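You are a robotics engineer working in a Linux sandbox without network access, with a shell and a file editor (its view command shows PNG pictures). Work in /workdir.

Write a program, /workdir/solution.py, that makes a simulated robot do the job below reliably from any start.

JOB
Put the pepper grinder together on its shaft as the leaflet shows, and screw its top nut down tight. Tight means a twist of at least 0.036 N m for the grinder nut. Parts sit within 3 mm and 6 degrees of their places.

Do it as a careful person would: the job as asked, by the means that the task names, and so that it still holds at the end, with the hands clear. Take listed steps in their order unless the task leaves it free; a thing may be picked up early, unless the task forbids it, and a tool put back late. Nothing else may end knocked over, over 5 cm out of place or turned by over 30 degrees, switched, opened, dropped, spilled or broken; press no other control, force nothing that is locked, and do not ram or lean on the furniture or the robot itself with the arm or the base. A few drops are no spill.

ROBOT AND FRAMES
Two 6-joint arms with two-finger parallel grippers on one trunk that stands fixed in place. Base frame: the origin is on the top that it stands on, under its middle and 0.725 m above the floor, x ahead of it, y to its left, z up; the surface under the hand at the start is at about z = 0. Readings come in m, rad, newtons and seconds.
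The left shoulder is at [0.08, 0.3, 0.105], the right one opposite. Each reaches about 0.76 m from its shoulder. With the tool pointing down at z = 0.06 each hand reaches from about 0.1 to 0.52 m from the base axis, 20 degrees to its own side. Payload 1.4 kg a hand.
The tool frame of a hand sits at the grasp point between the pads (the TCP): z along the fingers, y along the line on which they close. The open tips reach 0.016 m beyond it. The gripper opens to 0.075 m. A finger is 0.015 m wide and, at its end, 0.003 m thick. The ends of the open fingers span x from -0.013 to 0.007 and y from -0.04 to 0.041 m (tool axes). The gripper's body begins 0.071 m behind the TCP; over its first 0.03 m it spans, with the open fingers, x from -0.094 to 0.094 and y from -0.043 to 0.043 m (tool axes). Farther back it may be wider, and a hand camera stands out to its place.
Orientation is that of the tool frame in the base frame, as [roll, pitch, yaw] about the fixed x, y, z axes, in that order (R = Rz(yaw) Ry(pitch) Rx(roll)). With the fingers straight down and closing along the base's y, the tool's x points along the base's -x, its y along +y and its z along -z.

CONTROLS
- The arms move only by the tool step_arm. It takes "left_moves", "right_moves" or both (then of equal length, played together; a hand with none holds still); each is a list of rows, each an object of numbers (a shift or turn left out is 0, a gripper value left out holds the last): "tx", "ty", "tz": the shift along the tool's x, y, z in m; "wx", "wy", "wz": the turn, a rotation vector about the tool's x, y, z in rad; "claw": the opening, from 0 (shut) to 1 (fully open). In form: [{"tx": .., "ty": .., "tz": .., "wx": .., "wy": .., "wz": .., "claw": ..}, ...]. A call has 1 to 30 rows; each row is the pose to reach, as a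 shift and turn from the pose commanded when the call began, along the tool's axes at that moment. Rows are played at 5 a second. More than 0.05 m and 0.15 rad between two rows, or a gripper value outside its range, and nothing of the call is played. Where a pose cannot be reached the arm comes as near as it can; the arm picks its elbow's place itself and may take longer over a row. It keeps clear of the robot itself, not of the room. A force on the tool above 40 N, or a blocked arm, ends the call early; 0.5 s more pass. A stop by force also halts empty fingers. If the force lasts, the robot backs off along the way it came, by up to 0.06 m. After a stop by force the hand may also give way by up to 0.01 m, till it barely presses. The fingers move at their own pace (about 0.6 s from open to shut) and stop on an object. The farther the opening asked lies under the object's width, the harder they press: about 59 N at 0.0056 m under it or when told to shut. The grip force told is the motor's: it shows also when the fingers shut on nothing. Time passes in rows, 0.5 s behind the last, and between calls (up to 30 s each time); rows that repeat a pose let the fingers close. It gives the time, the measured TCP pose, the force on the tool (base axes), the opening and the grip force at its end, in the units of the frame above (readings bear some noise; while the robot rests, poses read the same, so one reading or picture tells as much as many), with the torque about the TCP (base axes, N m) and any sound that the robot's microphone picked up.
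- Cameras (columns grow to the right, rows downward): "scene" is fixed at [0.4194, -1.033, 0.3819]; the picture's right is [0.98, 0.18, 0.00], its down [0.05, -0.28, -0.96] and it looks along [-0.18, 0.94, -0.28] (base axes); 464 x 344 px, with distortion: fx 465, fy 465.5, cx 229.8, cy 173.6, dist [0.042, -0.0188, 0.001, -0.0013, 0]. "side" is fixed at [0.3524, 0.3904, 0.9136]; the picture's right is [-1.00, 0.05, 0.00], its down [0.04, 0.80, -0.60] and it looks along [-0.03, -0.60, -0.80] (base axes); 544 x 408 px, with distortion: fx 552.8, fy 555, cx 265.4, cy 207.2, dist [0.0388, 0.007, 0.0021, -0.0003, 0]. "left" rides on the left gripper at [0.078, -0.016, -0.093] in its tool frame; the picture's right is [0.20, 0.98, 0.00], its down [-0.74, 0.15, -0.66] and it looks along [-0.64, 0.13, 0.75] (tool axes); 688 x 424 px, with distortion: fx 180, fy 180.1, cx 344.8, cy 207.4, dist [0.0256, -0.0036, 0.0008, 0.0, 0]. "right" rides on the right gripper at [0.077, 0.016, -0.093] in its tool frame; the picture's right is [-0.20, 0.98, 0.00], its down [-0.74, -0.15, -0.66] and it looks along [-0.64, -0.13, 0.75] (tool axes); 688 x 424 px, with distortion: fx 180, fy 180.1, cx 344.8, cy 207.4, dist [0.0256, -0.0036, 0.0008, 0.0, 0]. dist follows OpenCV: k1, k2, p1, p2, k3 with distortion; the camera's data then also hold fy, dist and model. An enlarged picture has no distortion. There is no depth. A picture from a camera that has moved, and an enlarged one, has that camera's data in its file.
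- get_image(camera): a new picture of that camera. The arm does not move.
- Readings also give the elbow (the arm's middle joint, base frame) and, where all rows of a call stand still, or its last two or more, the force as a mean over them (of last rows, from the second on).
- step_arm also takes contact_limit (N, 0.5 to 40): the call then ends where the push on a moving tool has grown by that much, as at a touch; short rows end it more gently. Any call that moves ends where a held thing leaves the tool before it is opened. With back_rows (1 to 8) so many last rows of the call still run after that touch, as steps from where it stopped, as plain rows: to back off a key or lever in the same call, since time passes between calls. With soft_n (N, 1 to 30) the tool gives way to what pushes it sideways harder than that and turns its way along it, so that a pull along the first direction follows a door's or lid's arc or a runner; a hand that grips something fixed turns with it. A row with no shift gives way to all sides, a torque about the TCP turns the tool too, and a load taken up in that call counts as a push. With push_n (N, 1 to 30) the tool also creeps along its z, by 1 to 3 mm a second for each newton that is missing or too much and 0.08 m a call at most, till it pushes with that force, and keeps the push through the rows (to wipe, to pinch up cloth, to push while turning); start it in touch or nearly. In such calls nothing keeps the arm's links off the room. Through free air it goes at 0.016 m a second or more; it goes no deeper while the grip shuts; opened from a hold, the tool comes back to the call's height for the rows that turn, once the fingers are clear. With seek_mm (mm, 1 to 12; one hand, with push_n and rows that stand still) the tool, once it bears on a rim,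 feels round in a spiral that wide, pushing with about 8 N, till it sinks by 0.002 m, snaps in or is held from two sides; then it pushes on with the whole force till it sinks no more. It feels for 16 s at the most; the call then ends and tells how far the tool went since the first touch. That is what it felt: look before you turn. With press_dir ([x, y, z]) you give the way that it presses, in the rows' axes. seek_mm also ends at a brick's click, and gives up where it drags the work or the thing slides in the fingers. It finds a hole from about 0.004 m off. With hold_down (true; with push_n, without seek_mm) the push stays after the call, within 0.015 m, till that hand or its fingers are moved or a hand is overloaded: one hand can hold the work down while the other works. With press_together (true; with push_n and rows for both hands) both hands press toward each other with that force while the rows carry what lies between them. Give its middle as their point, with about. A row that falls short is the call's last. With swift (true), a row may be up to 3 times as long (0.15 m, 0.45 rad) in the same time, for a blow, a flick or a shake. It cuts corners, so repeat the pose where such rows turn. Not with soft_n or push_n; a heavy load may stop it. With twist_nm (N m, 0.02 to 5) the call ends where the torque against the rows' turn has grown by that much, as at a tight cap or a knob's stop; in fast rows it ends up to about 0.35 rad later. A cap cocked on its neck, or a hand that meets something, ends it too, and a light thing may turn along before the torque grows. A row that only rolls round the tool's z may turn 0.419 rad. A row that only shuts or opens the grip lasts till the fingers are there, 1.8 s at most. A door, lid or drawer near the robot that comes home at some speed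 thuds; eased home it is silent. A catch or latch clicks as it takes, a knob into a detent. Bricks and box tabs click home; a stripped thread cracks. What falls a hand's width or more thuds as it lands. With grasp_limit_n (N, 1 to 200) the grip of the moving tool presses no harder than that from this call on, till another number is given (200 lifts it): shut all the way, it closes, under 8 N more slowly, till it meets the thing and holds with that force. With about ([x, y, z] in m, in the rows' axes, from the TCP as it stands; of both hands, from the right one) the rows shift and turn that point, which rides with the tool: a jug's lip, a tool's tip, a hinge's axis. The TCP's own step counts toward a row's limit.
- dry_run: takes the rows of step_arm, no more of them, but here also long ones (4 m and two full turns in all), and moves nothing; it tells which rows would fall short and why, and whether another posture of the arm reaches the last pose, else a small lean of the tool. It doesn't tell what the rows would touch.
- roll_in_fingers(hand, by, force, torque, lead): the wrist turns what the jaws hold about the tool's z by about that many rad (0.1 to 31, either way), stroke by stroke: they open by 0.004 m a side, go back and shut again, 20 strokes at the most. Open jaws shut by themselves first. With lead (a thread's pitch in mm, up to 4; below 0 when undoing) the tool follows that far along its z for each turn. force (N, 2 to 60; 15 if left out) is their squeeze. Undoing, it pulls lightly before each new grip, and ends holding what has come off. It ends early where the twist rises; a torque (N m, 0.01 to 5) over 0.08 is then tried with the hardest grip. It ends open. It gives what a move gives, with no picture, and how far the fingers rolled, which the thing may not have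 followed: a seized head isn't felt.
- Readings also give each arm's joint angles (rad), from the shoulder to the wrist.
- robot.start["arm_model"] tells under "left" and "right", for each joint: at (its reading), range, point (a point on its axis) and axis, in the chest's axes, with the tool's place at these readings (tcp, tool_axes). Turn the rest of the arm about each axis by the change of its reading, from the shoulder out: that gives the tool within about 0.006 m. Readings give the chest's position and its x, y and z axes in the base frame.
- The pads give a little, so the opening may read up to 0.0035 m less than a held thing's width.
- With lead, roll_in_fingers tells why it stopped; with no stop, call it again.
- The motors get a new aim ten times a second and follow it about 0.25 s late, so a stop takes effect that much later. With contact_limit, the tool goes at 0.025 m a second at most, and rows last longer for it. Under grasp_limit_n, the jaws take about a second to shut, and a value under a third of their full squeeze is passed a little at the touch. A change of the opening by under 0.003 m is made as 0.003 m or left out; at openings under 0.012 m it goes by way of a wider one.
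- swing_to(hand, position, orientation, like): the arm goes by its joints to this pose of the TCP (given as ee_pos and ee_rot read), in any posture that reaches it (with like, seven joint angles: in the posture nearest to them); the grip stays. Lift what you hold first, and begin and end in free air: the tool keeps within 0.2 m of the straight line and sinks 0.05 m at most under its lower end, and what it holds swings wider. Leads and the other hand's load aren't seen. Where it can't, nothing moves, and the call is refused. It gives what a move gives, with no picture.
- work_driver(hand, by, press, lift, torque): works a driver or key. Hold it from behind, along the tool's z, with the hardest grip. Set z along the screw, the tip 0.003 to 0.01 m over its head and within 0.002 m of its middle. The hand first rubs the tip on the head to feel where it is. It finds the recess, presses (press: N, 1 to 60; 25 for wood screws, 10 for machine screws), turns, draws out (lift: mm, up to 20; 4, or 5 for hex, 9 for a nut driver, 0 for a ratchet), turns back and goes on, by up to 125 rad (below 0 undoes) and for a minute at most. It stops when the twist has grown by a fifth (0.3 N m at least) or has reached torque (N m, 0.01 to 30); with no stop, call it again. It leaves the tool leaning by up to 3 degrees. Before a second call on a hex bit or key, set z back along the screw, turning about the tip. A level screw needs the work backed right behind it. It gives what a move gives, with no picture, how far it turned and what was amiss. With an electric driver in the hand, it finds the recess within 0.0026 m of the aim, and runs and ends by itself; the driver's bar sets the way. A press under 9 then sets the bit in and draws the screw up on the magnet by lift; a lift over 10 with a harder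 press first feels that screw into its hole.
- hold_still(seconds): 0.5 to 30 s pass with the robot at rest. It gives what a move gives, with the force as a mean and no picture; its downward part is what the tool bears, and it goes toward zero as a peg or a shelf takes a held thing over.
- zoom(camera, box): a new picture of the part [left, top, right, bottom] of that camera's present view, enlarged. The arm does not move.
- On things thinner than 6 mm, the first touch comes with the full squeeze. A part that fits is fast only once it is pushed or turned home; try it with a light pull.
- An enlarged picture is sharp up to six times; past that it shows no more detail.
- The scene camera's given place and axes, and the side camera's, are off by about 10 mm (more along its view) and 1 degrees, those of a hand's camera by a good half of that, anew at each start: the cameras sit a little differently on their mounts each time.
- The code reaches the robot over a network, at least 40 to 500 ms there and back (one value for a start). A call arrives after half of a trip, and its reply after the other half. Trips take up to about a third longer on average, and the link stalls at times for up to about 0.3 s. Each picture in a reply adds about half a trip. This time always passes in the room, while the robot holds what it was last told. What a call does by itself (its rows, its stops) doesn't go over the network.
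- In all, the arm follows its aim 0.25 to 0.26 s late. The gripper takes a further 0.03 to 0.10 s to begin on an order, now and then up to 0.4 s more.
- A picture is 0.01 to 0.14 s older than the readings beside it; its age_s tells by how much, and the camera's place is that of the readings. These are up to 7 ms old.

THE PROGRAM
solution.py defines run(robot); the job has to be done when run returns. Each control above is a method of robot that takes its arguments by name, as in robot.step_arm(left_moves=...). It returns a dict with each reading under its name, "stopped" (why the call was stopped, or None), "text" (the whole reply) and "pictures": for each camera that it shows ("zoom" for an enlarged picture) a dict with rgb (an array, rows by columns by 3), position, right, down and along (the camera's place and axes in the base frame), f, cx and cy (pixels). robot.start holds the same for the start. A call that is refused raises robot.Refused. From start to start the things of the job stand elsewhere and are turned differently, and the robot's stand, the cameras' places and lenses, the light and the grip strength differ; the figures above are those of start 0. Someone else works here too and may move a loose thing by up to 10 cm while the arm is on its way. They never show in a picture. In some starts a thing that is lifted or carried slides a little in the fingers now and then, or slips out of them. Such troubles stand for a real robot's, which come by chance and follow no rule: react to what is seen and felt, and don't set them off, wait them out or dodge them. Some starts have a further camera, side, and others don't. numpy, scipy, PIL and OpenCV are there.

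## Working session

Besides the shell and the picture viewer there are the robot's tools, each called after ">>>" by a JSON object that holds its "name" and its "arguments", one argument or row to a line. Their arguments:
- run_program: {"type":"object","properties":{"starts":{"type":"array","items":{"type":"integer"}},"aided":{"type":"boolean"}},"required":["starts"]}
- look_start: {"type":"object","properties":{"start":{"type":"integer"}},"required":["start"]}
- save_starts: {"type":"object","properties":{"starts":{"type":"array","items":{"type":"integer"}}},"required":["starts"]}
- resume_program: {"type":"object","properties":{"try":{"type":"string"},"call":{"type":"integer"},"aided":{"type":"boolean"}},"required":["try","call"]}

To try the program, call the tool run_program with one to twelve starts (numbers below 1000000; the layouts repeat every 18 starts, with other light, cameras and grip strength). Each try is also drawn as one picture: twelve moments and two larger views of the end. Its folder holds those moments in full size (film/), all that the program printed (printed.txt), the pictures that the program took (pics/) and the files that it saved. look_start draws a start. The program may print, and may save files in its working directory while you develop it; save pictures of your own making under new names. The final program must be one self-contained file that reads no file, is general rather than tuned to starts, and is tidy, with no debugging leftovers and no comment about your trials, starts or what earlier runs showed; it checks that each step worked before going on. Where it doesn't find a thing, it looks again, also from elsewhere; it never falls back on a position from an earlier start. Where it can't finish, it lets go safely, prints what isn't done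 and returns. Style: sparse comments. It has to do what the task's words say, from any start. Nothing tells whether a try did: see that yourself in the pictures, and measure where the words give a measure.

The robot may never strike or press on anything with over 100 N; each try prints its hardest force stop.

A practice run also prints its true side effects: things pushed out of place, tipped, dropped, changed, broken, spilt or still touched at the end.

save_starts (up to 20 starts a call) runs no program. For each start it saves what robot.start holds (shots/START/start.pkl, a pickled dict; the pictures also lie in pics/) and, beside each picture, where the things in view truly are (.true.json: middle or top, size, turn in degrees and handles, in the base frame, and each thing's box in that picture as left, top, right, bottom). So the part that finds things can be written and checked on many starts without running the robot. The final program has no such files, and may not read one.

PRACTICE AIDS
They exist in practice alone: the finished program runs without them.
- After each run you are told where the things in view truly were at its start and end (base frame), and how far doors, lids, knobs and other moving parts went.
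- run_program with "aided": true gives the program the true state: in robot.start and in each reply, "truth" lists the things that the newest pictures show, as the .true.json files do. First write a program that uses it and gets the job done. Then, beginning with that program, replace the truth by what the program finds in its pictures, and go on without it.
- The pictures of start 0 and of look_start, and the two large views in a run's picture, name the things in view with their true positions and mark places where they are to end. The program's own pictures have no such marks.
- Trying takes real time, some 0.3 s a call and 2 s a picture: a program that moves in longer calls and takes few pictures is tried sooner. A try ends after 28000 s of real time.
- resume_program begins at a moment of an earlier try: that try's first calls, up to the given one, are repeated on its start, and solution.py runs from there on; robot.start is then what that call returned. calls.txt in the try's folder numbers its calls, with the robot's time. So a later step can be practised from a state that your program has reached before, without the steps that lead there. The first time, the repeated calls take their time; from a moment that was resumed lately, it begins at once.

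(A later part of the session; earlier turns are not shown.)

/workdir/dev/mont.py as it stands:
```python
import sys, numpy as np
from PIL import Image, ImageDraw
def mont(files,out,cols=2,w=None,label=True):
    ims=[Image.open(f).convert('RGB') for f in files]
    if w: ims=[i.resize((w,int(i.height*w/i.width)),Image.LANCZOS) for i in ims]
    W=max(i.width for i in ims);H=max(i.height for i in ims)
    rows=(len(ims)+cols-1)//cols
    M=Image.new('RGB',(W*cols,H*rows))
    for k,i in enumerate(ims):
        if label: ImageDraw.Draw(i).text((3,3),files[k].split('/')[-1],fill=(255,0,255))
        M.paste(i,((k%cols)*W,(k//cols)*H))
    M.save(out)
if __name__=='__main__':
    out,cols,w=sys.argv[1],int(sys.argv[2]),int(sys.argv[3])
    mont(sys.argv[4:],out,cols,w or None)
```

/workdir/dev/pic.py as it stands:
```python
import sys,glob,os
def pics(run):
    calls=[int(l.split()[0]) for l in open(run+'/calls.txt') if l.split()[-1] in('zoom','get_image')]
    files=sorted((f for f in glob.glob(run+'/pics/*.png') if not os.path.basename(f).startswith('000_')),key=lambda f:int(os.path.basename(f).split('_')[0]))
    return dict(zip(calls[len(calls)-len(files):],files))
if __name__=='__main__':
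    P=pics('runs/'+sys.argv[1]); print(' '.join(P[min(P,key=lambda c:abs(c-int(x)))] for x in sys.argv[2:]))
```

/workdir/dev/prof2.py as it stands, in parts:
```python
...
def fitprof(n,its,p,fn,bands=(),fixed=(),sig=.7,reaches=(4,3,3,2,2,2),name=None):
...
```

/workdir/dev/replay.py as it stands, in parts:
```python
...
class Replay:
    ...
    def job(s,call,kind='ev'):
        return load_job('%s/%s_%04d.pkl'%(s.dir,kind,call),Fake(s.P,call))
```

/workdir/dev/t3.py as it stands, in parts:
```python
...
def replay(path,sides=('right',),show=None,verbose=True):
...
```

View /tmp/m.png

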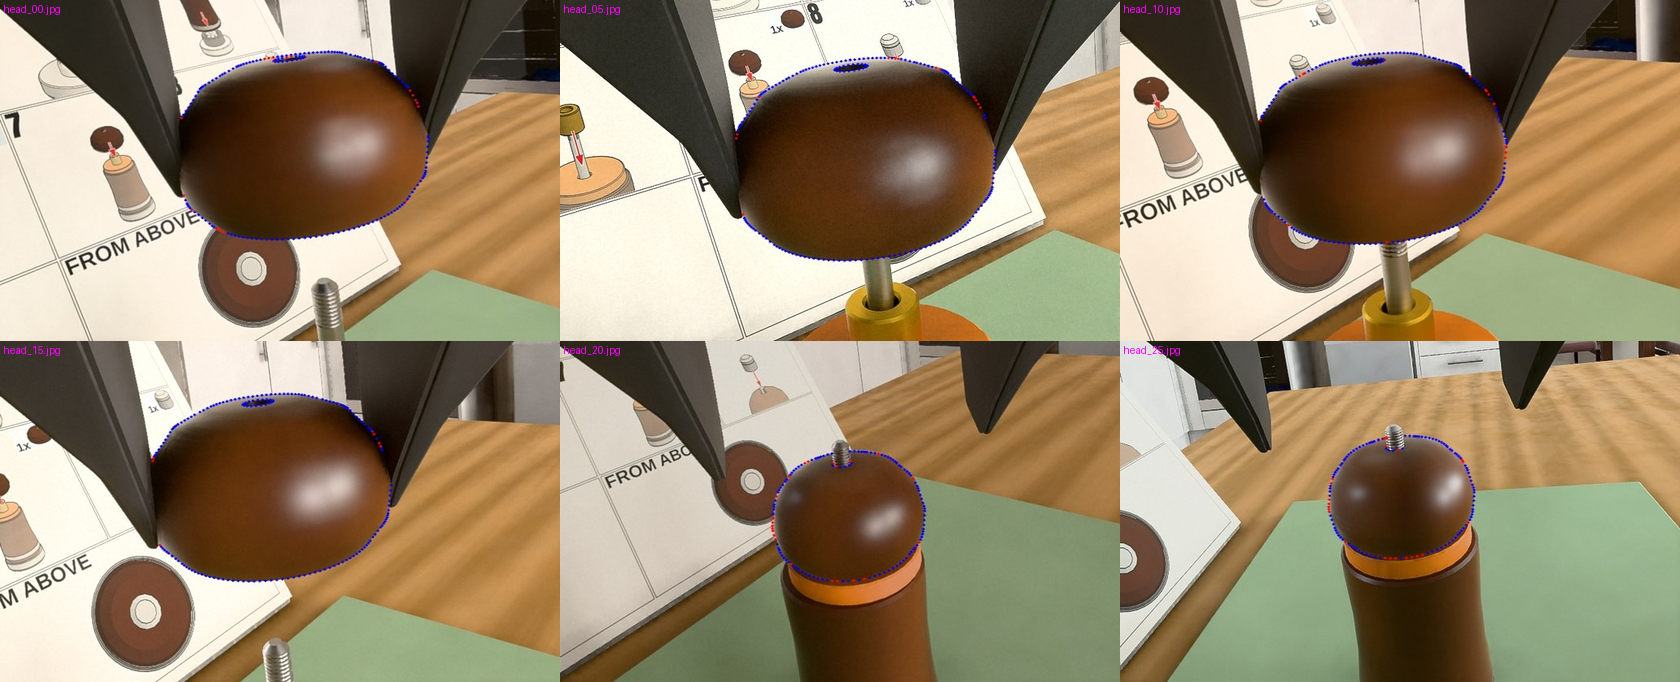

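```bash
cd /workdir && cat > /tmp/b.py <<'E'
__name__='x'
exec(open('/workdir/dev/prof2.py').read())
items=pickle.load(open('/tmp/items.pkl','rb'))
def free(hp,H):
    p={'H':H}
    for k,(r,z) in enumerate(hp): p['r%d'%k]=r; p['z%d'%k]=z
    return p
n=sys.argv[1]
if n=='head':
  for hp in ([(20.8,0),(25.6,5),(26.8,12.3),(24.4,21.3),(19.3,27.8),(11.5,31)],[(20.8,0),(23,1.5),(25.6,5),(26.8,12.3),(25.6,18),(23.9,22.4),(19.3,27.8),(11.5,31)]):
    fitprof(n,items[n],free(hp,31.5),lambda p:[(8.5,0)]+[(p['r%d'%k],p['z%d'%k]) for k in range(len(hp))]+[(3.25,p['H']),(3.25,16),(8.5,16)],fixed=['z0'],sig=1.5,reaches=(6,5,4,3,3,2,2,2,2),name='head%d'%len(hp))
else:
    hp=[(25.88, 0.0), (27.19, 4.76), (27.08, 11.96), (26.22, 22.0), (25.27, 38.0), (25.21, 52.0), (25.99, 64.0), (26.02, 73.86)]
    p=free(hp,74.7); p['rt']=25.18; p['ri']=20
    fitprof(n,items[n],p,lambda p:[(p['ri'],0)]+[(p['r%d'%k],p['z%d'%k]) for k in range(len(hp))]+[(p['rt'],p['H']),(p['ri'],p['H'])],(2,3),fixed=['z0'],sig=2.5,reaches=(4,3,3,2,2,2,2),name='barrel')
E
(python /tmp/b.py head > /tmp/o1 2>&1 & python /tmp/b.py barrel > /tmp/o2 2>&1; wait); cat /tmp/o1 /tmp/o2; python dev/mont.py /tmp/m.png 3 560 /tmp/head6_05.jpg /tmp/head6_25.jpg /tmp/head6_30.jpg /tmp/barrel_00.jpg /tmp/barrel_10.jpg /tmp/barrel_15.jpg
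```

```text
head H=30.79(0.04) r0=22.00(0.04) r1=25.81(0.03) z1=4.74(0.04) r2=26.91(0.02) z2=11.41(0.10) r3=24.94(0.04) z3=20.62(0.06) r4=18.91(0.03) z4=27.60(0.05) r5=10.98(0.06) z5=30.66(0.05)
    [(8.5, 0.0), (22.0, 0.0), (25.81, 4.74), (26.91, 11.41), (24.94, 20.62), (18.91, 27.6), (10.98, 30.66), (3.25, 30.79), (3.25, 16.0), (8.5, 16.0)]
    start0 held 0.78 -0.2 | start0 seat 0.75 -1.0 | start2 held 0.82 0.6 | start2 seat 0.79 0.5 | start4 held 0.80 -0.5 | start4 seat 0.74 -0.6 | start5 held 0.81 -1.0 | start5 seat 0.66 -0.7 | start10 held 0.83 -0.4 | start10 seat 0.74 0.3 | start11 held 0.80 2.1
head H=31.13(0.25) r0=20.84(0.84) r1=21.99(0.04) z1=0.37(0.27) r2=25.79(0.03) z2=5.10(0.26) r3=26.89(0.03) z3=11.77(0.27) r4=25.54(0.31) z4=18.04(1.46) r5=24.93(0.05) z5=20.95(0.26) r6=18.90(0.03) z6=27.94(0.25) r7=10.98(0.06) z7=30.99(0.25)
    [(8.5, 0.0), (20.84, 0.0), (21.99, 0.37), (25.79, 5.1), (26.89, 11.77), (25.54, 18.04), (24.93, 20.95), (18.9, 27.94), (10.98, 30.99), (3.25, 31.13), (3.25, 16.0), (8.5, 16.0)]
    start0 held 0.79 -0.1 | start0 seat 0.74 -1.1 | start2 held 0.83 0.6 | start2 seat 0.79 0.4 | start4 held 0.80 -0.5 | start4 seat 0.74 -0.6 | start5 held 0.81 -1.0 | start5 seat 0.66 -0.7 | start10 held 0.82 -0.4 | start10 seat 0.74 0.2 | start11 held 0.81 2.2
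barrel H=74.82(0.06) r0=25.87(0.04) r1=27.19(0.03) z1=4.75(0.04) r2=27.10(0.03) z2=11.96(0.04) r3=25.80(0.09) z3=27.22(1.17) r4=25.37(0.07) z4=37.67(1.76) r5=25.14(0.03) z5=49.25(0.67) r6=26.24(0.04) z6=69.79(0.34) r7=25.24(0.04) z7=74.67(0.06) rt=23.06(0.62) ri=20.20(0.04)
    [(20.2, 0.0), (25.87, 0.0), (27.19, 4.75), (27.1, 11.96), (25.8, 27.22), (25.37, 37.67), (25.14, 49.25), (26.24, 69.79), (25.24, 74.67), (23.06, 74.82), (20.2, 74.82)]
    start0 held 0.81 0.2 | start0 seat 0.77 -0.0 | start2 held 0.78 -0.2 | start2 seat 0.80 0.3 | start4 held 0.77 -0.1 | start4 seat 0.77 -0.5 | start5 held 0.75 -0.2 | start5 seat 0.80 -1.0 | start10 held 0.82 0.3 | start10 seat 0.77 0.8 | start11 held 0.81 -0.2 | start11 seat 0.75 0.0
```

View /tmp/m.png

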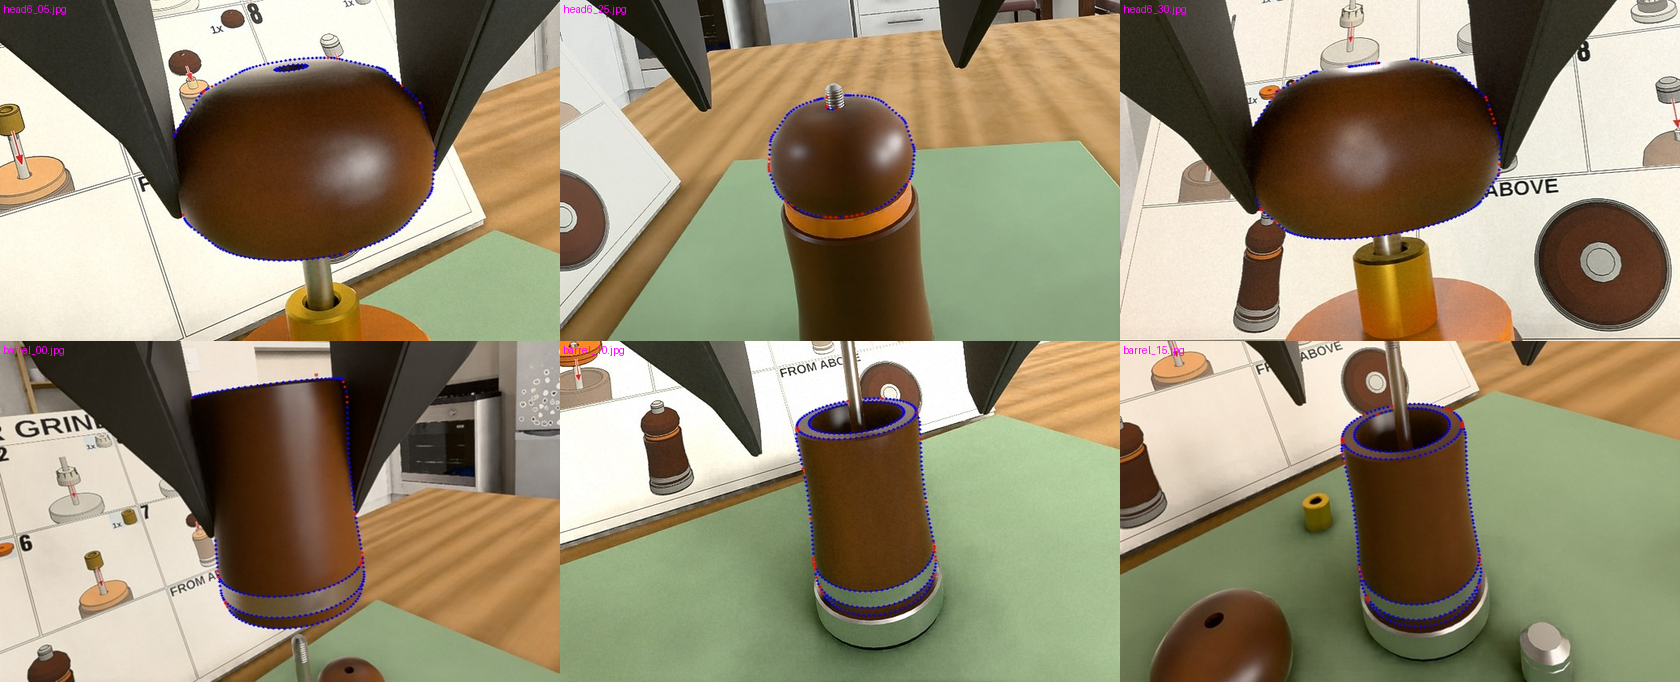

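```bash
cd /workdir && echo "== 10"; awk '/== step nut right load/{p=1} p' runs/019_start10/log.txt | cut -c1-170 | sed -e 's/| truth//' | head -60; for k in 0 2 4 5 10; do echo "== $k probes"; grep -E "probe|== step|recover" runs/019_start$k/log.txt | awk '/== step/{n=$4} /probe/{c[n]++} /recover/{r[n]++} END{for(k in c) printf "%s:%d/%d ",k,c[k],r[k]; print ""}'; done
```

```text
== 10
 467 == step nut right load missing [] clock 485 real 840 cpu 62
 467   mount score 0.95 lean 30 slide 0
 473   watch [ 2.7 -2.  32.5] true [ 2. -3. 32.] tilt [-0.4  0.5] 1 load [0.74] d[-0.2 -0.1  0.3] 0.2deg foot 0.75/249 0.57/56 d[-0.8  0.3] cam[0.6 0.2 0.9]
 479   watch [-0.   0.1 11.6] true [ 0. -2. 11.] tilt [-0.5  1. ] 1 load [0.77] d[ 0.1  0.  -0.1] 0.0deg foot 0.76/267 0.22/36 d[ 0.4 -0.3] cam[0.1 0.2 0. ]
 480   probe off [-1.6  0.7  2. ] [-0.3  0.  -0.1] lift 7.0 F [3.3, 1.8, 2.7]
 484 == step nut right  missing [] clock 506 real 893 cpu 63
 486    foot 0.76/300 d[-0.5  1.1] cam[ 1.5 -0.7  1.2]
 487   measure nut above 6.5 beside 0.9 aslant 0.1 [0.73, 0.73]  [0.404, -0.232, 0.153] y22.0 t0 foot [0.404, -0.232, 0.08] y-47.0 t0
 487   grip right lean 38
 492   track nut 0.71 moved [-0.   1.2 -0.5] err [ 2.   1.5 -0.3]
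 494   track nut 0.70 moved [ 0.3 -1.7  0. ] err [ 2.2 -0.2 -0.2]
 500   nut gap 5.00 z 153.29 [0.68, 0.69]  [0.404, -0.232, 0.153] y22.0 t0 foot [0.404, -0.232, 0.08] y-47.0 t0
 507   nut gap 4.87 z 153.55 [0.73, 0.67]  [0.405, -0.231, 0.153] y-114.0 t0 foot [0.405, -0.231, 0.08] y-47.0 t0
 514   nut gap 4.47 z 153.10 [0.7, 0.68]  [0.405, -0.231, 0.152] y109.0 t0 foot [0.405, -0.231, 0.08] y-47.0 t0
 519   nut gap 3.95 z 152.62 [0.67, 0.69]  [0.405, -0.231, 0.152] y-28.0 t0 foot [0.405, -0.231, 0.08] y-48.0 t0
 524   nut gap 3.58 z 152.12 [0.73, 0.71]  [0.405, -0.231, 0.152] y-165.0 t0 foot [0.405, -0.231, 0.08] y-48.0 t0
 531   nut gap 3.31 z 151.98 [0.71, 0.7]  [0.405, -0.231, 0.151] y58.0 t0 foot [0.405, -0.231, 0.08] y-48.0 t0
 538   nut gap 2.91 z 151.45 [0.67, 0.7]  [0.405, -0.231, 0.151] y-79.0 t0 foot [0.405, -0.231, 0.08] y-49.0 t0
 545   nut gap 2.46 z 151.14 [0.71, 0.71]  [0.405, -0.231, 0.151] y143.0 t0 foot [0.405, -0.231, 0.08] y-49.0 t0
 551   nut gap 2.28 z 150.73 [0.67, 0.66]  [0.405, -0.23, 0.15] y5.0 t0 foot [0.405, -0.23, 0.08] y-49.0 t0
 557   nut gap 1.73 z 150.38 [0.68, 0.72]  [0.405, -0.23, 0.15] y-132.0 t0 foot [0.405, -0.23, 0.08] y-49.0 t0
 564   nut gap 1.56 z 150.08 [0.71, 0.69]  [0.405, -0.23, 0.149] y90.0 t0 foot [0.405, -0.23, 0.08] y-49.0 t0
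 570   nut gap 1.26 z 149.70 [0.7, 0.69]  [0.406, -0.23, 0.149] y-47.0 t0 foot [0.406, -0.23, 0.08] y-50.0 t0
 575   nut gap 0.83 z 149.47 [0.71, 0.69]  [0.406, -0.23, 0.149] y176.0 t0 foot [0.406, -0.23, 0.08] y-51.0 t0
 581   nut gap 0.48 z 148.83 [0.69, 0.7]  [0.406, -0.229, 0.148] y39.0 t0 foot [0.406, -0.229, 0.08] y-52.0 t0
 590   nut gap 0.04 z 148.81 [0.69, 0.7]  [0.407, -0.229, 0.148] y-104.0 t0 foot [0.407, -0.229, 0.08] y-54.0 t0
 597   nut gap -0.23 z 148.30 [0.7, 0.69]  [0.407, -0.229, 0.147] y110.0 t0 foot [0.407, -0.229, 0.08] y-54.0 t0
 604   nut gap -0.16 z 148.09 [0.72, 0.67]  [0.406, -0.228, 0.147] y94.0 t0 foot [0.406, -0.228, 0.08] y-56.0 t0
 611   nut gap -0.25 z 148.21 [0.72, 0.68]  [0.406, -0.23, 0.147] y-30.0 t0 foot [0.406, -0.23, 0.08] y-176.0 t0
 614 !! recover <run_path>.Trouble: the arm has no room to turn the nut width 28.4 shares [0.72, 0.68] ['0.76/300']  [0.406, -0.23, 0.147] y-30.0 t0
       clock: 787.6 | right_ee_pos: [0.4031, -0.2364, 0.1597] | right_ee_rot: [3.122, 0.676, -1.796] | right_force: [0.5, 0.1, 0.6] | right_mean force: [-0.03, 0.11, -0.3
 618 == step nut right  missing [] clock 792 real 1546 cpu 67
 620    foot 0.79/279 d[-0.3 -0.2] cam[0.1 0.2 0.2]
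 621   measure nut above 0.7 beside 0.5 aslant 0.3 [0.68, 0.69]  [0.406, -0.23, 0.147] y-30.0 t0 foot [0.406, -0.23, 0.08] y-176.0 t0
 621   grip right lean 38
 626   track nut 0.71 moved [-0.5  0.8 -0.2] err [-0.2  1.2  0.2]
 628   track nut 0.75 moved [ 0.9 -2.  -0.7] err [ 0.7 -0.8 -0.5]
 634   nut gap -0.59 z 146.95 [0.65, 0.63]  [0.406, -0.23, 0.147] y-30.0 t0 foot [0.406, -0.23, 0.08] y-176.0 t0
 638 !! recover <run_path>.Trouble: the arm has no room to turn the nut width 28.4 shares [0.65, 0.63] ['0.79/279']  [0.406, -0.23, 0.147] y-30.0 t0
       clock: 814.5 | right_ee_pos: [0.4037, -0.2338, 0.1589] | right_ee_rot: [3.121, 0.676, -1.81] | right_force: [-0.3, -0.8, 1.2] | right_mean force: [0.0, -0.11, -0.2
 642 == step nut right  missing [] clock 819 real 1572 cpu 68
 644    foot 0.79/278 d[-0.8 -1.5] cam[0.3 0.6 0.4]
 645   measure nut above 1.0 beside 0.1 aslant 0.3 [0.71, 0.71]  [0.406, -0.23, 0.147] y-30.0 t0 foot [0.406, -0.23, 0.08] y-176.0 t0
 645   grip right lean 38
 650   track nut 0.68 moved [-0.2 -0.4 -0.4] err [0.  0.4 0.3]
 652   track nut 0.67 moved [-0.1 -1.1 -0.4] err [-0.1 -0.7 -0.1]
 657   nut gap -0.34 z 146.86 [0.7, 0.66]  [0.406, -0.23, 0.147] y-30.0 t0 foot [0.406, -0.23, 0.08] y-176.0 t0
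 661 !! recover <run_path>.Trouble: the arm has no room to turn the nut width 27.5 shares [0.7, 0.66] ['0.79/278']  [0.406, -0.23, 0.147] y-30.0 t0
       clock: 838.4 | right_ee_pos: [0.404, -0.2358, 0.1591] | right_ee_rot: [3.126, 0.675, -1.789] | right_force: [-0.7, 0.2, -0.7] | right_mean force: [-1.57, 0.26, -0.
 665 == step nut right  missing [] clock 843 real 1596 cpu 69
 667    foot 0.79/277 d[-0.6 -0.6] cam[0.1 0.3 0.3]
 668   measure nut above 0.8 beside 0.2 aslant 0.4 [0.68, 0.69]  [0.406, -0.23, 0.147] y-30.0 t0 foot [0.406, -0.23, 0.08] y-176.0 t0
 668   grip right lean 38
 673   track nut 0.67 moved [ 0.1  0.3 -0.4] err [0.4 0.7 0.1]
 675   track nut 0.68 moved [ 0.1  0.7 -0.3] err [ 0.5  1.5 -0.2]
 681   nut gap -0.45 z 146.78 [0.69, 0.68]  [0.406, -0.23, 0.147] y-30.0 t0 foot [0.406, -0.23, 0.08] y-176.0 t0
 688   nut gap -0.31 z 147.43 [0.71, 0.69]  [0.404, -0.229, 0.147] y-142.0 t0 foot [0.404, -0.229, 0.08] y72.0 t0
 695   nut gap -0.33 z 147.12 [0.7, 0.69]  [0.404, -0.227, 0.147] y141.0 t0 foot [0.404, -0.227, 0.08] y-4.0 t0
 699 !! recover <run_path>.Trouble: the arm has no room to turn the nut width 28.4 shares [0.7, 0.69] ['0.79/277']  [0.404, -0.227, 0.147] y141.0 t0
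       clock: 892.1 | right_ee_pos: [0.402, -0.232, 0.1577] | right_ee_rot: [3.115, 0.681, -1.81] | right_force: [-2.7, 1.0, -1.1] | right_mean force: [-3.23, 0.37, -2.12
== 0 probes
barrel:4/0 guide:2/0 nut:2/10 ring:2/0 cone:1/0 head:3/0 collar:1/0 
== 2 probes
barrel:3/0 guide:2/0 nut:1/10 ring:2/0 cone:1/0 head:5/0 collar:1/0 
== 4 probes
barrel:3/1 guide:2/1 nut:1/10 ring:2/0 cone:2/0 head:4/0 collar:1/0 
== 5 probes
barrel:3/3 guide:4/0 nut:1/10 ring:2/0 cone:1/0 head:3/0 collar:1/0 
== 10 probes
barrel:6/0 guide:2/0 nut:1/10 ring:2/0 cone:1/0 head:3/0 collar:1/0 
```

```bash
cd /workdir && awk '/== step barrel/{p=1} /== step guide/{p=0} p' runs/019_start5/log.txt | grep -v "  look" | cut -c1-200 | head -90
```

```text
 192 == step barrel right  missing [] clock 280 real 401 cpu 47
 192   grip right lean 38
 199   track barrel 0.76 moved [-1.7  1.  -0.1] err [-1.4  0.6 -0.7]
 201   track barrel 0.75 moved [ 2.2 -0.7  0. ] err [ 0.8 -0.1 -0.7]
 206   closed 51.1 32 N
 208    load [0.59, 0.62] d[ 0.1  0.2 -2.9] 0.1deg
 208 == step barrel right load missing [] clock 301 real 419 cpu 48
 208   mount score 0.99 lean 38 slide 0
   STOP 209 stopped in row 3 (right hand): the held thing left the tool; the commanded pose is now the measured one
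 209 !! recover <run_path>.Trouble: the arm was stopped on its way width 16.0 shares None None | truth [0.125, 0.151, 0.026] y159.0 t90
       clock: 303.8 | right_ee_pos: [0.3193, -0.0104, 0.1674] | right_ee_rot: [2.885, 0.717, 2.97] | right_force: [-0.8, -1.1, -1.1] | right_wrist_torque: [0.01, -0.02, 0.0] | right_width: 0.016 | rig
 213 == step barrel right  missing ['barrel'] clock 310 real 426 cpu 48
 223   nothing for barrel [ 85.83 175.57  26.8 ] truth at [ 97.64 157.76  26.  ]
 230   nothing for barrel [383.29 -23.12  38.8 ] truth at [ 97.64 157.76  26.  ]
 236   found barrel [29.56 -2.99 47.33] tilt 151 err [ -68.08 -160.75   21.33] | truth [0.097, 0.159, 0.026] y145.0 t90 share 0.54
 236 == step barrel right  missing [] clock 347 real 472 cpu 59
 252 !! recover <run_path>.Trouble: there is no way to grip the barrel width 75.0 shares None None | truth [0.097, 0.159, 0.026] y145.0 t90
       clock: 384.4 | left_ee_pos: [0.3738, 0.3363, 0.3506] | left_ee_rot: [-3.134, 0.907, -3.03] | left_force: [2.5, -0.1, 4.7] | left_wrist_torque: [0.01, 0.08, 0.09] | left_width: 0.075 | left_fing
 253 == step barrel left  missing ['barrel'] clock 386 real 502 cpu 60
 263   nothing for barrel [355.78 -50.76  38.8 ] truth at [ 97.64 157.76  26.  ]
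 270   nothing for barrel [62.79 54.6  26.8 ] truth at [ 97.64 157.76  26.  ]
 277   nothing for barrel [355.64   8.63  38.8 ] truth at [ 97.64 157.76  26.  ]
 284   nothing for barrel [241.06  21.09  26.8 ] truth at [ 97.64 157.76  26.  ]
 302   nothing for barrel [430.02 -48.46  26.8 ] truth at [ 97.64 157.76  26.  ]
 308   nothing for barrel [319.43  70.06  26.8 ] truth at [ 97.64 157.76  26.  ]
 315   nothing for barrel [412.3  265.45  26.8 ] truth at [ 97.64 157.76  26.  ]
   MOVED 321 utility room door lever [0.451, 0.514, 0.296] [0.443, 0.522, 0.296] None
 322   nothing for barrel [444.1  271.89  26.8 ] truth at [ 97.64 157.76  26.  ]
 346   nothing for barrel [357.9  -48.64  38.8 ] truth at [ 97.64 157.76  26.  ]
 354   found barrel [ 4.1  25.72 47.59] tilt 145 err [ -93.54 -132.04   21.59] | truth [0.097, 0.159, 0.026] y145.0 t90 share 0.42
 354 == step barrel left  missing [] clock 569 real 695 cpu 102
 356 !! recover <run_path>.Trouble: there is no way to grip the barrel width 68.4 shares None None | truth [0.097, 0.159, 0.026] y145.0 t90
       clock: 579.2 | right_ee_pos: [0.1988, -0.5305, 0.3673] | right_ee_rot: [3.134, 0.889, 2.109] | right_force: [-0.6, -0.3, -2.1] | right_wrist_torque: [-0.03, -0.01, -0.02] | right_width: 0.0684 
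 357 == step barrel right  missing ['barrel'] clock 581 real 701 cpu 102
 367   nothing for barrel [349.46 -69.87  38.8 ] truth at [ 97.64 157.76  26.  ]
 373   nothing for barrel [117.62 186.25  26.8 ] truth at [ 97.64 157.76  26.  ]
 379   nothing for barrel [62.8  50.36 26.8 ] truth at [ 97.64 157.76  26.  ]
 386   nothing for barrel [ 109.89 -127.72   26.8 ] truth at [ 97.64 157.76  26.  ]
 407   nothing for barrel [393.9  -25.22  38.8 ] truth at [ 97.64 157.76  26.  ]
 415   nothing for barrel [347.1   29.83  26.8 ] truth at [ 97.64 157.76  26.  ]
 422   nothing for barrel [ 574.47 -132.97   26.8 ] truth at [ 97.64 157.76  26.  ]
 449   found barrel [ 98.53 156.95  26.8 ] tilt 90 err [ 0.89 -0.82  0.8 ] | truth [0.097, 0.159, 0.026] y145.0 t90 share 0.77
 449 == step barrel right  missing [] clock 760 real 886 cpu 138
 449   grip right lean 90
 455   track barrel 0.72 moved [-0.6  0.8 -0.4] err [ 0.3 -0.   0.4]
 457   track barrel 0.73 moved [-2.3 -0.  -0.5] err [-2.  -0.1 -0.1]
 462   closed 51.0 32 N
 464    load [0.73] d[-0.4  0.3 -0.2] 0.3deg
 464 == step barrel right load missing [] clock 784 real 907 cpu 141
 464   mount score 0.00 lean 90 slide 0
 464   rest (array([ 443.54, -379.36,   56.23]), array([0.33, 0.19, 0.92]))
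 470    load [0.76] d[-0.1 -0.1  0.2] 0.0deg
 476 == step barrel right  missing ['barrel'] clock 804 real 937 cpu 142
 489   found barrel [ 431.38 -386.77   49.35] tilt 0 err [ 0.43  0.67 -0.65] | truth [0.429, -0.387, 0.05] y68.0 t0 share 0.78
 489 == step barrel right  missing [] clock 827 real 962 cpu 147
 489   grip right lean 30
 494   track barrel 0.78 moved [ 0.4 -0.2 -0.3] err [ 0.8  0.5 -1. ]
 496   track barrel 0.73 moved [-0.  -0.3 -0.4] err [ 0.8  0.2 -1.4]
 501   closed 50.8 31 N
 503    load [0.66] d[-0.1  0.2 -0.2] 0.1deg
 503 == step barrel right load missing [] clock 848 real 981 cpu 148
 503   mount score 0.88 lean 30 slide 7
 509   watch [ -2.   -2.4 145.7] true [ -2.  -2. 146.] tilt [-0.7 -0.4] 1 load [0.65] d[ 1.6  0.  -0.7] 0.4deg foot 0.62/373 0.77/49 d[-0.5 -0.1] cam[ 0.2 -0.4  0.5]
 517   watch [ -0.4   0.  124.1] true [  0.   1. 124.] tilt [-0.2 -0.5] 0 load [0.66] d[-0. -0.  0.] 0.2deg foot 0.66/420 0.74/56 d[ 0.4 -0.2] cam[-0.3  0.1 -0.1]
 518   probe off [-0.7  0.8  1. ] [ 0.  -0.   0.1] lift 118.5 F [2.0, 0.2, 1.8]
 524   watch [-0.1 -0.  18.3] true [ 0.  1. 19.] tilt [ 0.  -0.3] 1 load [0.66] d[ 0. -0. -0.] 0.1deg foot 0.73/428 0.67/288 d[-0.4 -0.3] cam[-0.1  0.2  0.2]
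 525   probe off [-0.5 -0.3  1.2] [-0.1  0.1 -0. ] lift 13.6 F [1.2, 0.3, 2.9]
 533   watch [ 1.5 -0.4  2.9] true [2. 0. 4.] tilt [-0.3 -0.3] 1 load [0.62] d[-0.  0.  0.] 0.2deg foot 0.74/438 0.73/333 d[-0.3  0.1] cam[ 0.2 -0.1  0.4]
 541   watch [-1.4 -1.1 -0.1] true [-2. -2.  2.] tilt [ 0.5 -0.1] 0 load [0.62] d[-0.  0. -0.] 0.1deg foot 0.72/436 0.71/322 d[0.2 0.3] cam[-0.2 -0.2 -1.5]
 549   watch [ 0.7 -0.4  3.8] true [1. 1. 4.] tilt [0.4 0.1] 0 load [0.63] d[ 0.1 -0.1 -0. ] 0.1deg foot 0.74/430 0.74/326 d[0.  0.5] cam[-0.1 -0.3  1.3]
 555   probe off [-3.  -1.5 -3.6] [-0.2  0.9  0. ] lift 3.4 F [-2.6, -0.3, -0.9]
 561 == step barrel right  missing [] clock 914 real 1144 cpu 151
 563    foot 0.74/383 d[ 0.6 -0.6] cam[-0.2  0.1  0.5]
 564   measure barrel above 1.0 beside 1.6 aslant 0.2 [0.77, 0.33] | truth [0.368, -0.196, 0.064] y108.0 t0 foot [0.369, -0.197, 0.08] y-45.0 t0
```

```bash
cd /workdir && cat runs/019_start5/printed.txt | head -20; python - <<'E'
import pickle,json,glob,collections
D=pickle.load(open('runs/019_start5/data.pkl','rb'))
last=None
for e in D['events']:
    t=e.get('truth',{})
    x=[(k,v.get('centre'),v.get('size'),v.get('yaw')) for k,v in t.items() if 'door' in k and 'utility' in k]
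    if x!=last: print(e['call'],x); last=x
# what other things lie near the robot
N=collections.defaultdict(set)
for i in range(18):
  for f in glob.glob(f'shots/{i}/pics/*.true.json'):
    for t in json.load(open(f))['things']:
        c=t.get('centre') or t.get('top')
        if c and 'grind' not in t['name'] and 'guide' not in t['name'] and 'collar' not in t['name'] and abs(c[1])<.85 and -.4<c[0]<1.0 and c[2]>-.1: N[i].add((t['name'],tuple(c),tuple(t.get('size',()))))
for i in N: print(i,sorted(N[i]))
E
```

```text
Setback: the arm was stopped on its way
Setback: there is no way to grip the barrel
Setback: there is no way to grip the barrel
Setback: the arm has no room to turn the nut
Setback: the arm has no room to turn the nut
Setback: the arm has no room to turn the nut
Setback: the arm has no room to turn the nut
Setback: the arm has no room to turn the nut
Setback: the arm has no room to turn the nut
Setback: the arm has no room to turn the nut
Setback: the arm has no room to turn the nut
Setback: the arm has no room to turn the nut
Setback: the arm has no room to turn the nut
Not done: nut
80 [('utility room door lever', [0.451, 0.514, 0.296], None, None)]
454 [('utility room door lever', [0.443, 0.522, 0.296], None, None), ('utility room door', [0.648, 0.725, 0.274], None, None)]
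0 [('utility room door lever', (0.416, 0.549, 0.296), ())]
1 [('utility room door lever', (0.416, 0.62, 0.296), ())]
3 [('utility room door lever', (0.416, 0.62, 0.296), ())]
9 [('utility room door lever', (0.487, 0.479, 0.296), ())]
10 [('utility room door lever', (0.487, 0.479, 0.296), ())]
12 [('utility room door lever', (0.451, 0.585, 0.296), ())]
14 [('utility room door lever', (-0.094, 0.633, 0.296), ())]
15 [('utility room door lever', (0.451, 0.514, 0.296), ())]
```

```bash
cd /workdir && python dev/mont.py /tmp/m.png 3 560 $(python dev/pic.py 019_start5 220 222 223 313 318 321) shots/5/pics/*scene.png $(ls shots/5/pics/*side.png 2>/dev/null); sed -n 316,324p runs/019_start5/calls.txt
```

```text
316 500.6 s step_arm
317 500.8 s get_image
318 501.4 s zoom
319 502.8 s step_arm
320 506.9 s step_arm
321 507.2 s get_image
322 507.6 s zoom
323 512.4 s step_arm
324 516.0 s step_arm
```

View /tmp/m.png

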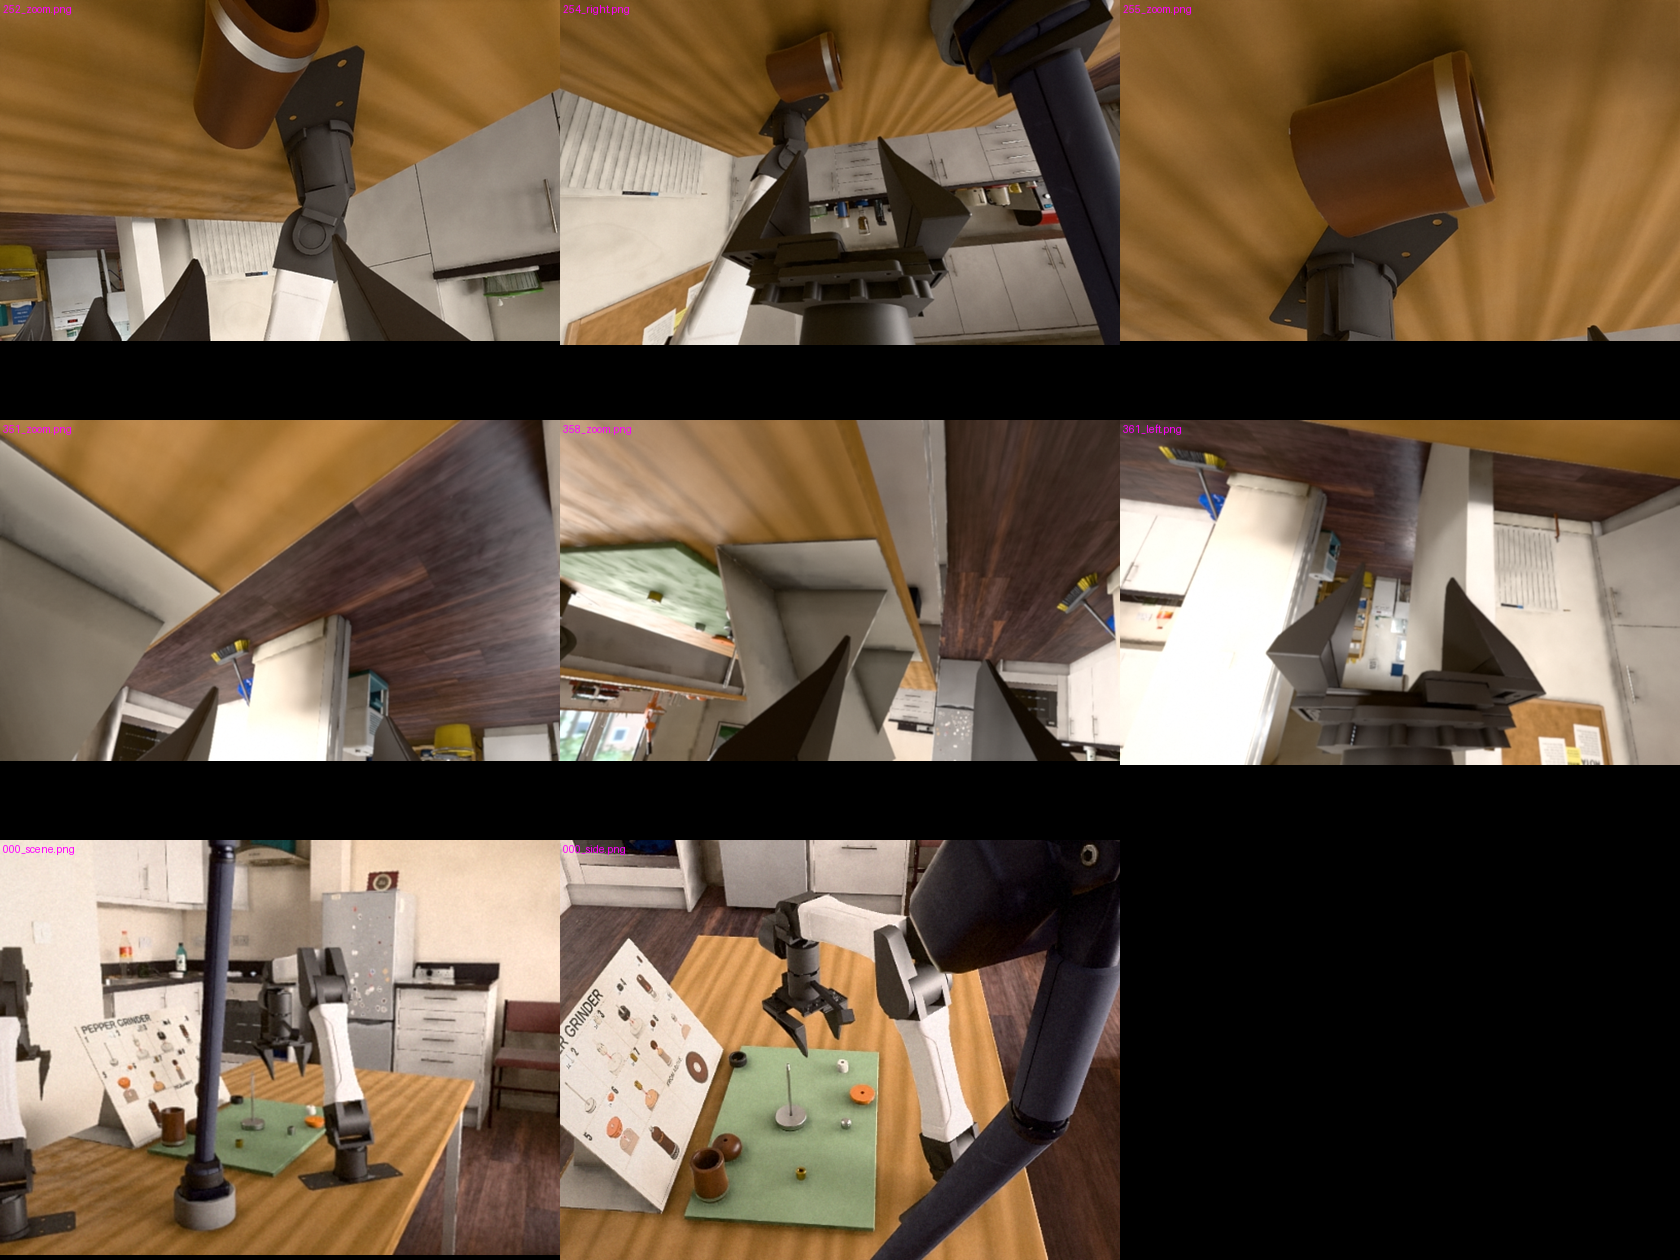

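```bash
cd /workdir
awk '/== step barrel/{p=1} /== step collar/{p=0} p' runs/019_start4/log.txt | grep -v "  look" | cut -c1-250 | head -32; python - <<'E'
import json,glob
for i in range(18):
    T={}
    for f in glob.glob(f'/workdir/shots/{i}/pics/*.true.json'):
        for t in json.load(open(f))['things']: T[t['name']]=t
    b,l=T['grinder board'],T['grinder leaflet']
    ys=[t['centre'][1] for k,t in T.items() if k.split()[0] in('grinding','grinder','shaft','drive') and k not in('grinder board','grinder leaflet')]
    print(i,'board',b['centre'][:2],b['yaw'],'leaflet',l['centre'][:2],'parts y %.2f..%.2f'%(min(ys),max(ys)),[ (k,t['centre'],t.get('size'),t.get('yaw')) for k,t in T.items() if 'table' in k])
E
```

```text
 176 == step barrel right  missing [] clock 280 real 357 cpu 47
 176   grip right lean 38
 183   track barrel 0.80 moved [-1.1  0.2  0.5] err [-1.2 -0.5 -0.2]
 185   track barrel 0.80 moved [ 1.  -0.8 -0.6] err [-0.2 -1.3 -0.8]
 187   closed 50.8 31 N
 189    load [0.09, 0.11, 0.11, 0.18, 0.38, 0.16, 0.11, 0.16] d[7.7 0.7 5.9] 5.5deg
 189 == step barrel right load missing [] clock 298 real 376 cpu 49
 189   mount score 0.89 lean 43 slide 0
 194 !! recover <run_path>.Trouble: the part is not to be seen between the fingers width 50.4 shares [0.29, 0.22, 0.21, 0.34, 0.33, 0.19, 0.2, 0.18] None | truth [0.373, -0.123, 0.193] y-170.0 t6
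       clock: 304.0 | right_ee_pos: [0.3654, -0.1249, 0.225] | right_ee_rot: [3.074, 0.772, -2.67] | right_force: [-1.9, -1.1, -3.0] | right_wrist_torque: [0.01, -0.02, 0.03] | right_width: 0.0504 | right_finger_force: 29.6 | right_joint angles: [0.4
 195 == step barrel right load missing [] clock 307 real 389 cpu 50
 195   mount score 0.89 lean 43 slide 0
 200   watch [ -1.5   1.2 137.8] true [  5.   1. 133.] tilt [-7.1 -2.2] 6 load [0.27, 0.24, 0.25, 0.35, 0.24, 0.22, 0.16, 0.19] d[8.  0.3 4.5] 6.9deg foot 0.72/186 0.53/17 d[-0.2 -0.3] cam[-0.2  0.5  0.7]
 208   watch [  4.6   1.  119. ] true [  5.   1. 119.] tilt [ 0.4 -1.2] 2 load [0.52, 0.25, 0.55, 0.54, 0.28, 0.23, 0.16, 0.15] d[-1.  -1.1  6.8] 1.4deg foot 0.67/352 0.80/42 d[ 0.2 -0.3] cam[-0.3  0.4 -0.4]
 213   watch [  0.   -0.7 124.1] true [  1.  -1. 124.] tilt [1.4 0.6] 2 load [0.71] d[-0.2  0.  -0.1] 1.7deg foot 0.67/352 0.80/43 d[0.2 0.4] cam[-0.2 -0.3 -0.5]
 216   probe off [ 0.8 -0.6 -0.6] [-0.  -0.2 -0.1] lift 117.0 F [3.2, 1.2, 1.4]
 224   watch [ 0.6  0.7 19.8] true [ 1.  1. 20.] tilt [-0.1 -0.1] 0 load [0.7] d[ 0. -0. -0.] 0.1deg foot 0.76/478 0.67/222 d[-0.4 -0.1] cam[ 0.3  0.3 -0.1]
 227   probe off [-0.4 -0.3  0.6] [-0.1 -0.  -0.1] lift 13.1 F [-0.3, -0.3, -0.3]
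 234   watch [-0.2  0.2  1.9] true [0. 0. 2.] tilt [-0.  -0.1] 0 load [0.69] d[-0. -0. -0.] 0.2deg foot 0.77/479 0.77/338 d[-0.1 -0.2] cam[-0.1 -0.  -0.1]
 235   probe off [-0.3 -0.4  0.6] [-0.1  0.1 -0.2] lift 0.6 F [0.8, 0.9, 0.0]
 242 == step barrel right  missing [] clock 364 real 476 cpu 54
 244    foot 0.78/454 d[0.2 0.4] cam[-0.  -0.3  0.5]
 245   measure barrel above 0.6 beside 0.6 aslant 0.1 [0.75, 0.19] | truth [0.369, -0.127, 0.064] y179.0 t0 foot [0.368, -0.127, 0.08] y-45.0 t0
 245 == step guide right  missing [] clock 364 real 480 cpu 54
 245   grip right lean 38
 250 !! recover <run_path>.Trouble: the guide is not where it was width 63.0 shares [0.0] None | truth [0.408, -0.251, 0.02] y-4.0 t0
       clock: 370.1 | right_ee_pos: [0.3279, -0.2925, 0.0811] | right_ee_rot: [3.112, 0.682, 2.852] | right_force: [-0.4, -0.1, 1.0] | right_wrist_torque: [0.03, 0.02, 0.04] | right_width: 0.063 | right_finger_force: 0.0 | right_joint angles: [0.115,
 251 == step guide right  missing ['guide'] clock 373 real 488 cpu 54
 263   found guide [ 414.38 -251.59   19.9 ] tilt 0 err [ 0.27  0.36 -0.1 ] | truth [0.408, -0.251, 0.02] y-4.0 t0 share 0.79
 263 == step guide right  missing [] clock 390 real 508 cpu 59
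 263   grip right lean 38
 268   track guide 0.75 moved [-0.6  0.2  0.2] err [-0.3  0.6  0.1]
0 board [0.325, -0.17] -45.0 leaflet [0.537, 0.018] parts y -0.39..-0.04 []
1 board [0.325, -0.099] -45.0 leaflet [0.511, 0.106] parts y -0.26..0.13 []
2 board [0.29, -0.134] -45.0 leaflet [0.511, 0.039] parts y -0.38..0.03 []
3 board [0.325, -0.099] -45.0 leaflet [0.558, 0.081] parts y -0.26..0.21 []
4 board [0.361, -0.134] -45.0 leaflet [0.565, 0.048] parts y -0.37..-0.03 []
5 board [0.361, -0.205] -45.0 leaflet [0.562, -0.004] parts y -0.37..-0.00 []
6 board [0.45, 0.06] 0.0 leaflet [0.449, 0.349] parts y -0.10..0.22 []
7 board [0.396, -0.17] -45.0 leaflet [0.541, 0.068] parts y -0.41..0.02 []
8 board [0.29, -0.134] -45.0 leaflet [0.492, 0.068] parts y -0.35..0.02 []
9 board [0.396, -0.24] -45.0 leaflet [0.597, -0.039] parts y -0.51..-0.01 []
10 board [0.396, -0.24] -45.0 leaflet [0.589, -0.029] parts y -0.37..-0.02 []
11 board [0.31, -0.05] -90.0 leaflet [0.591, -0.012] parts y -0.32..0.09 []
12 board [0.361, -0.134] -45.0 leaflet [0.587, 0.033] parts y -0.35..0.08 []
13 board [0.45, 0.06] 0.0 leaflet [0.487, 0.346] parts y -0.12..0.19 []
14 board [0.35, 0.06] 0.0 leaflet [0.354, 0.343] parts y -0.06..0.23 []
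15 board [0.361, -0.205] -45.0 leaflet [0.562, -0.004] parts y -0.40..0.01 []
16 board [0.431, -0.205] -45.0 leaflet [0.669, -0.058] parts y -0.37..0.01 []
17 board [0.35, 0.06] 0.0 leaflet [0.415, 0.353] parts y -0.11..0.18 []
```

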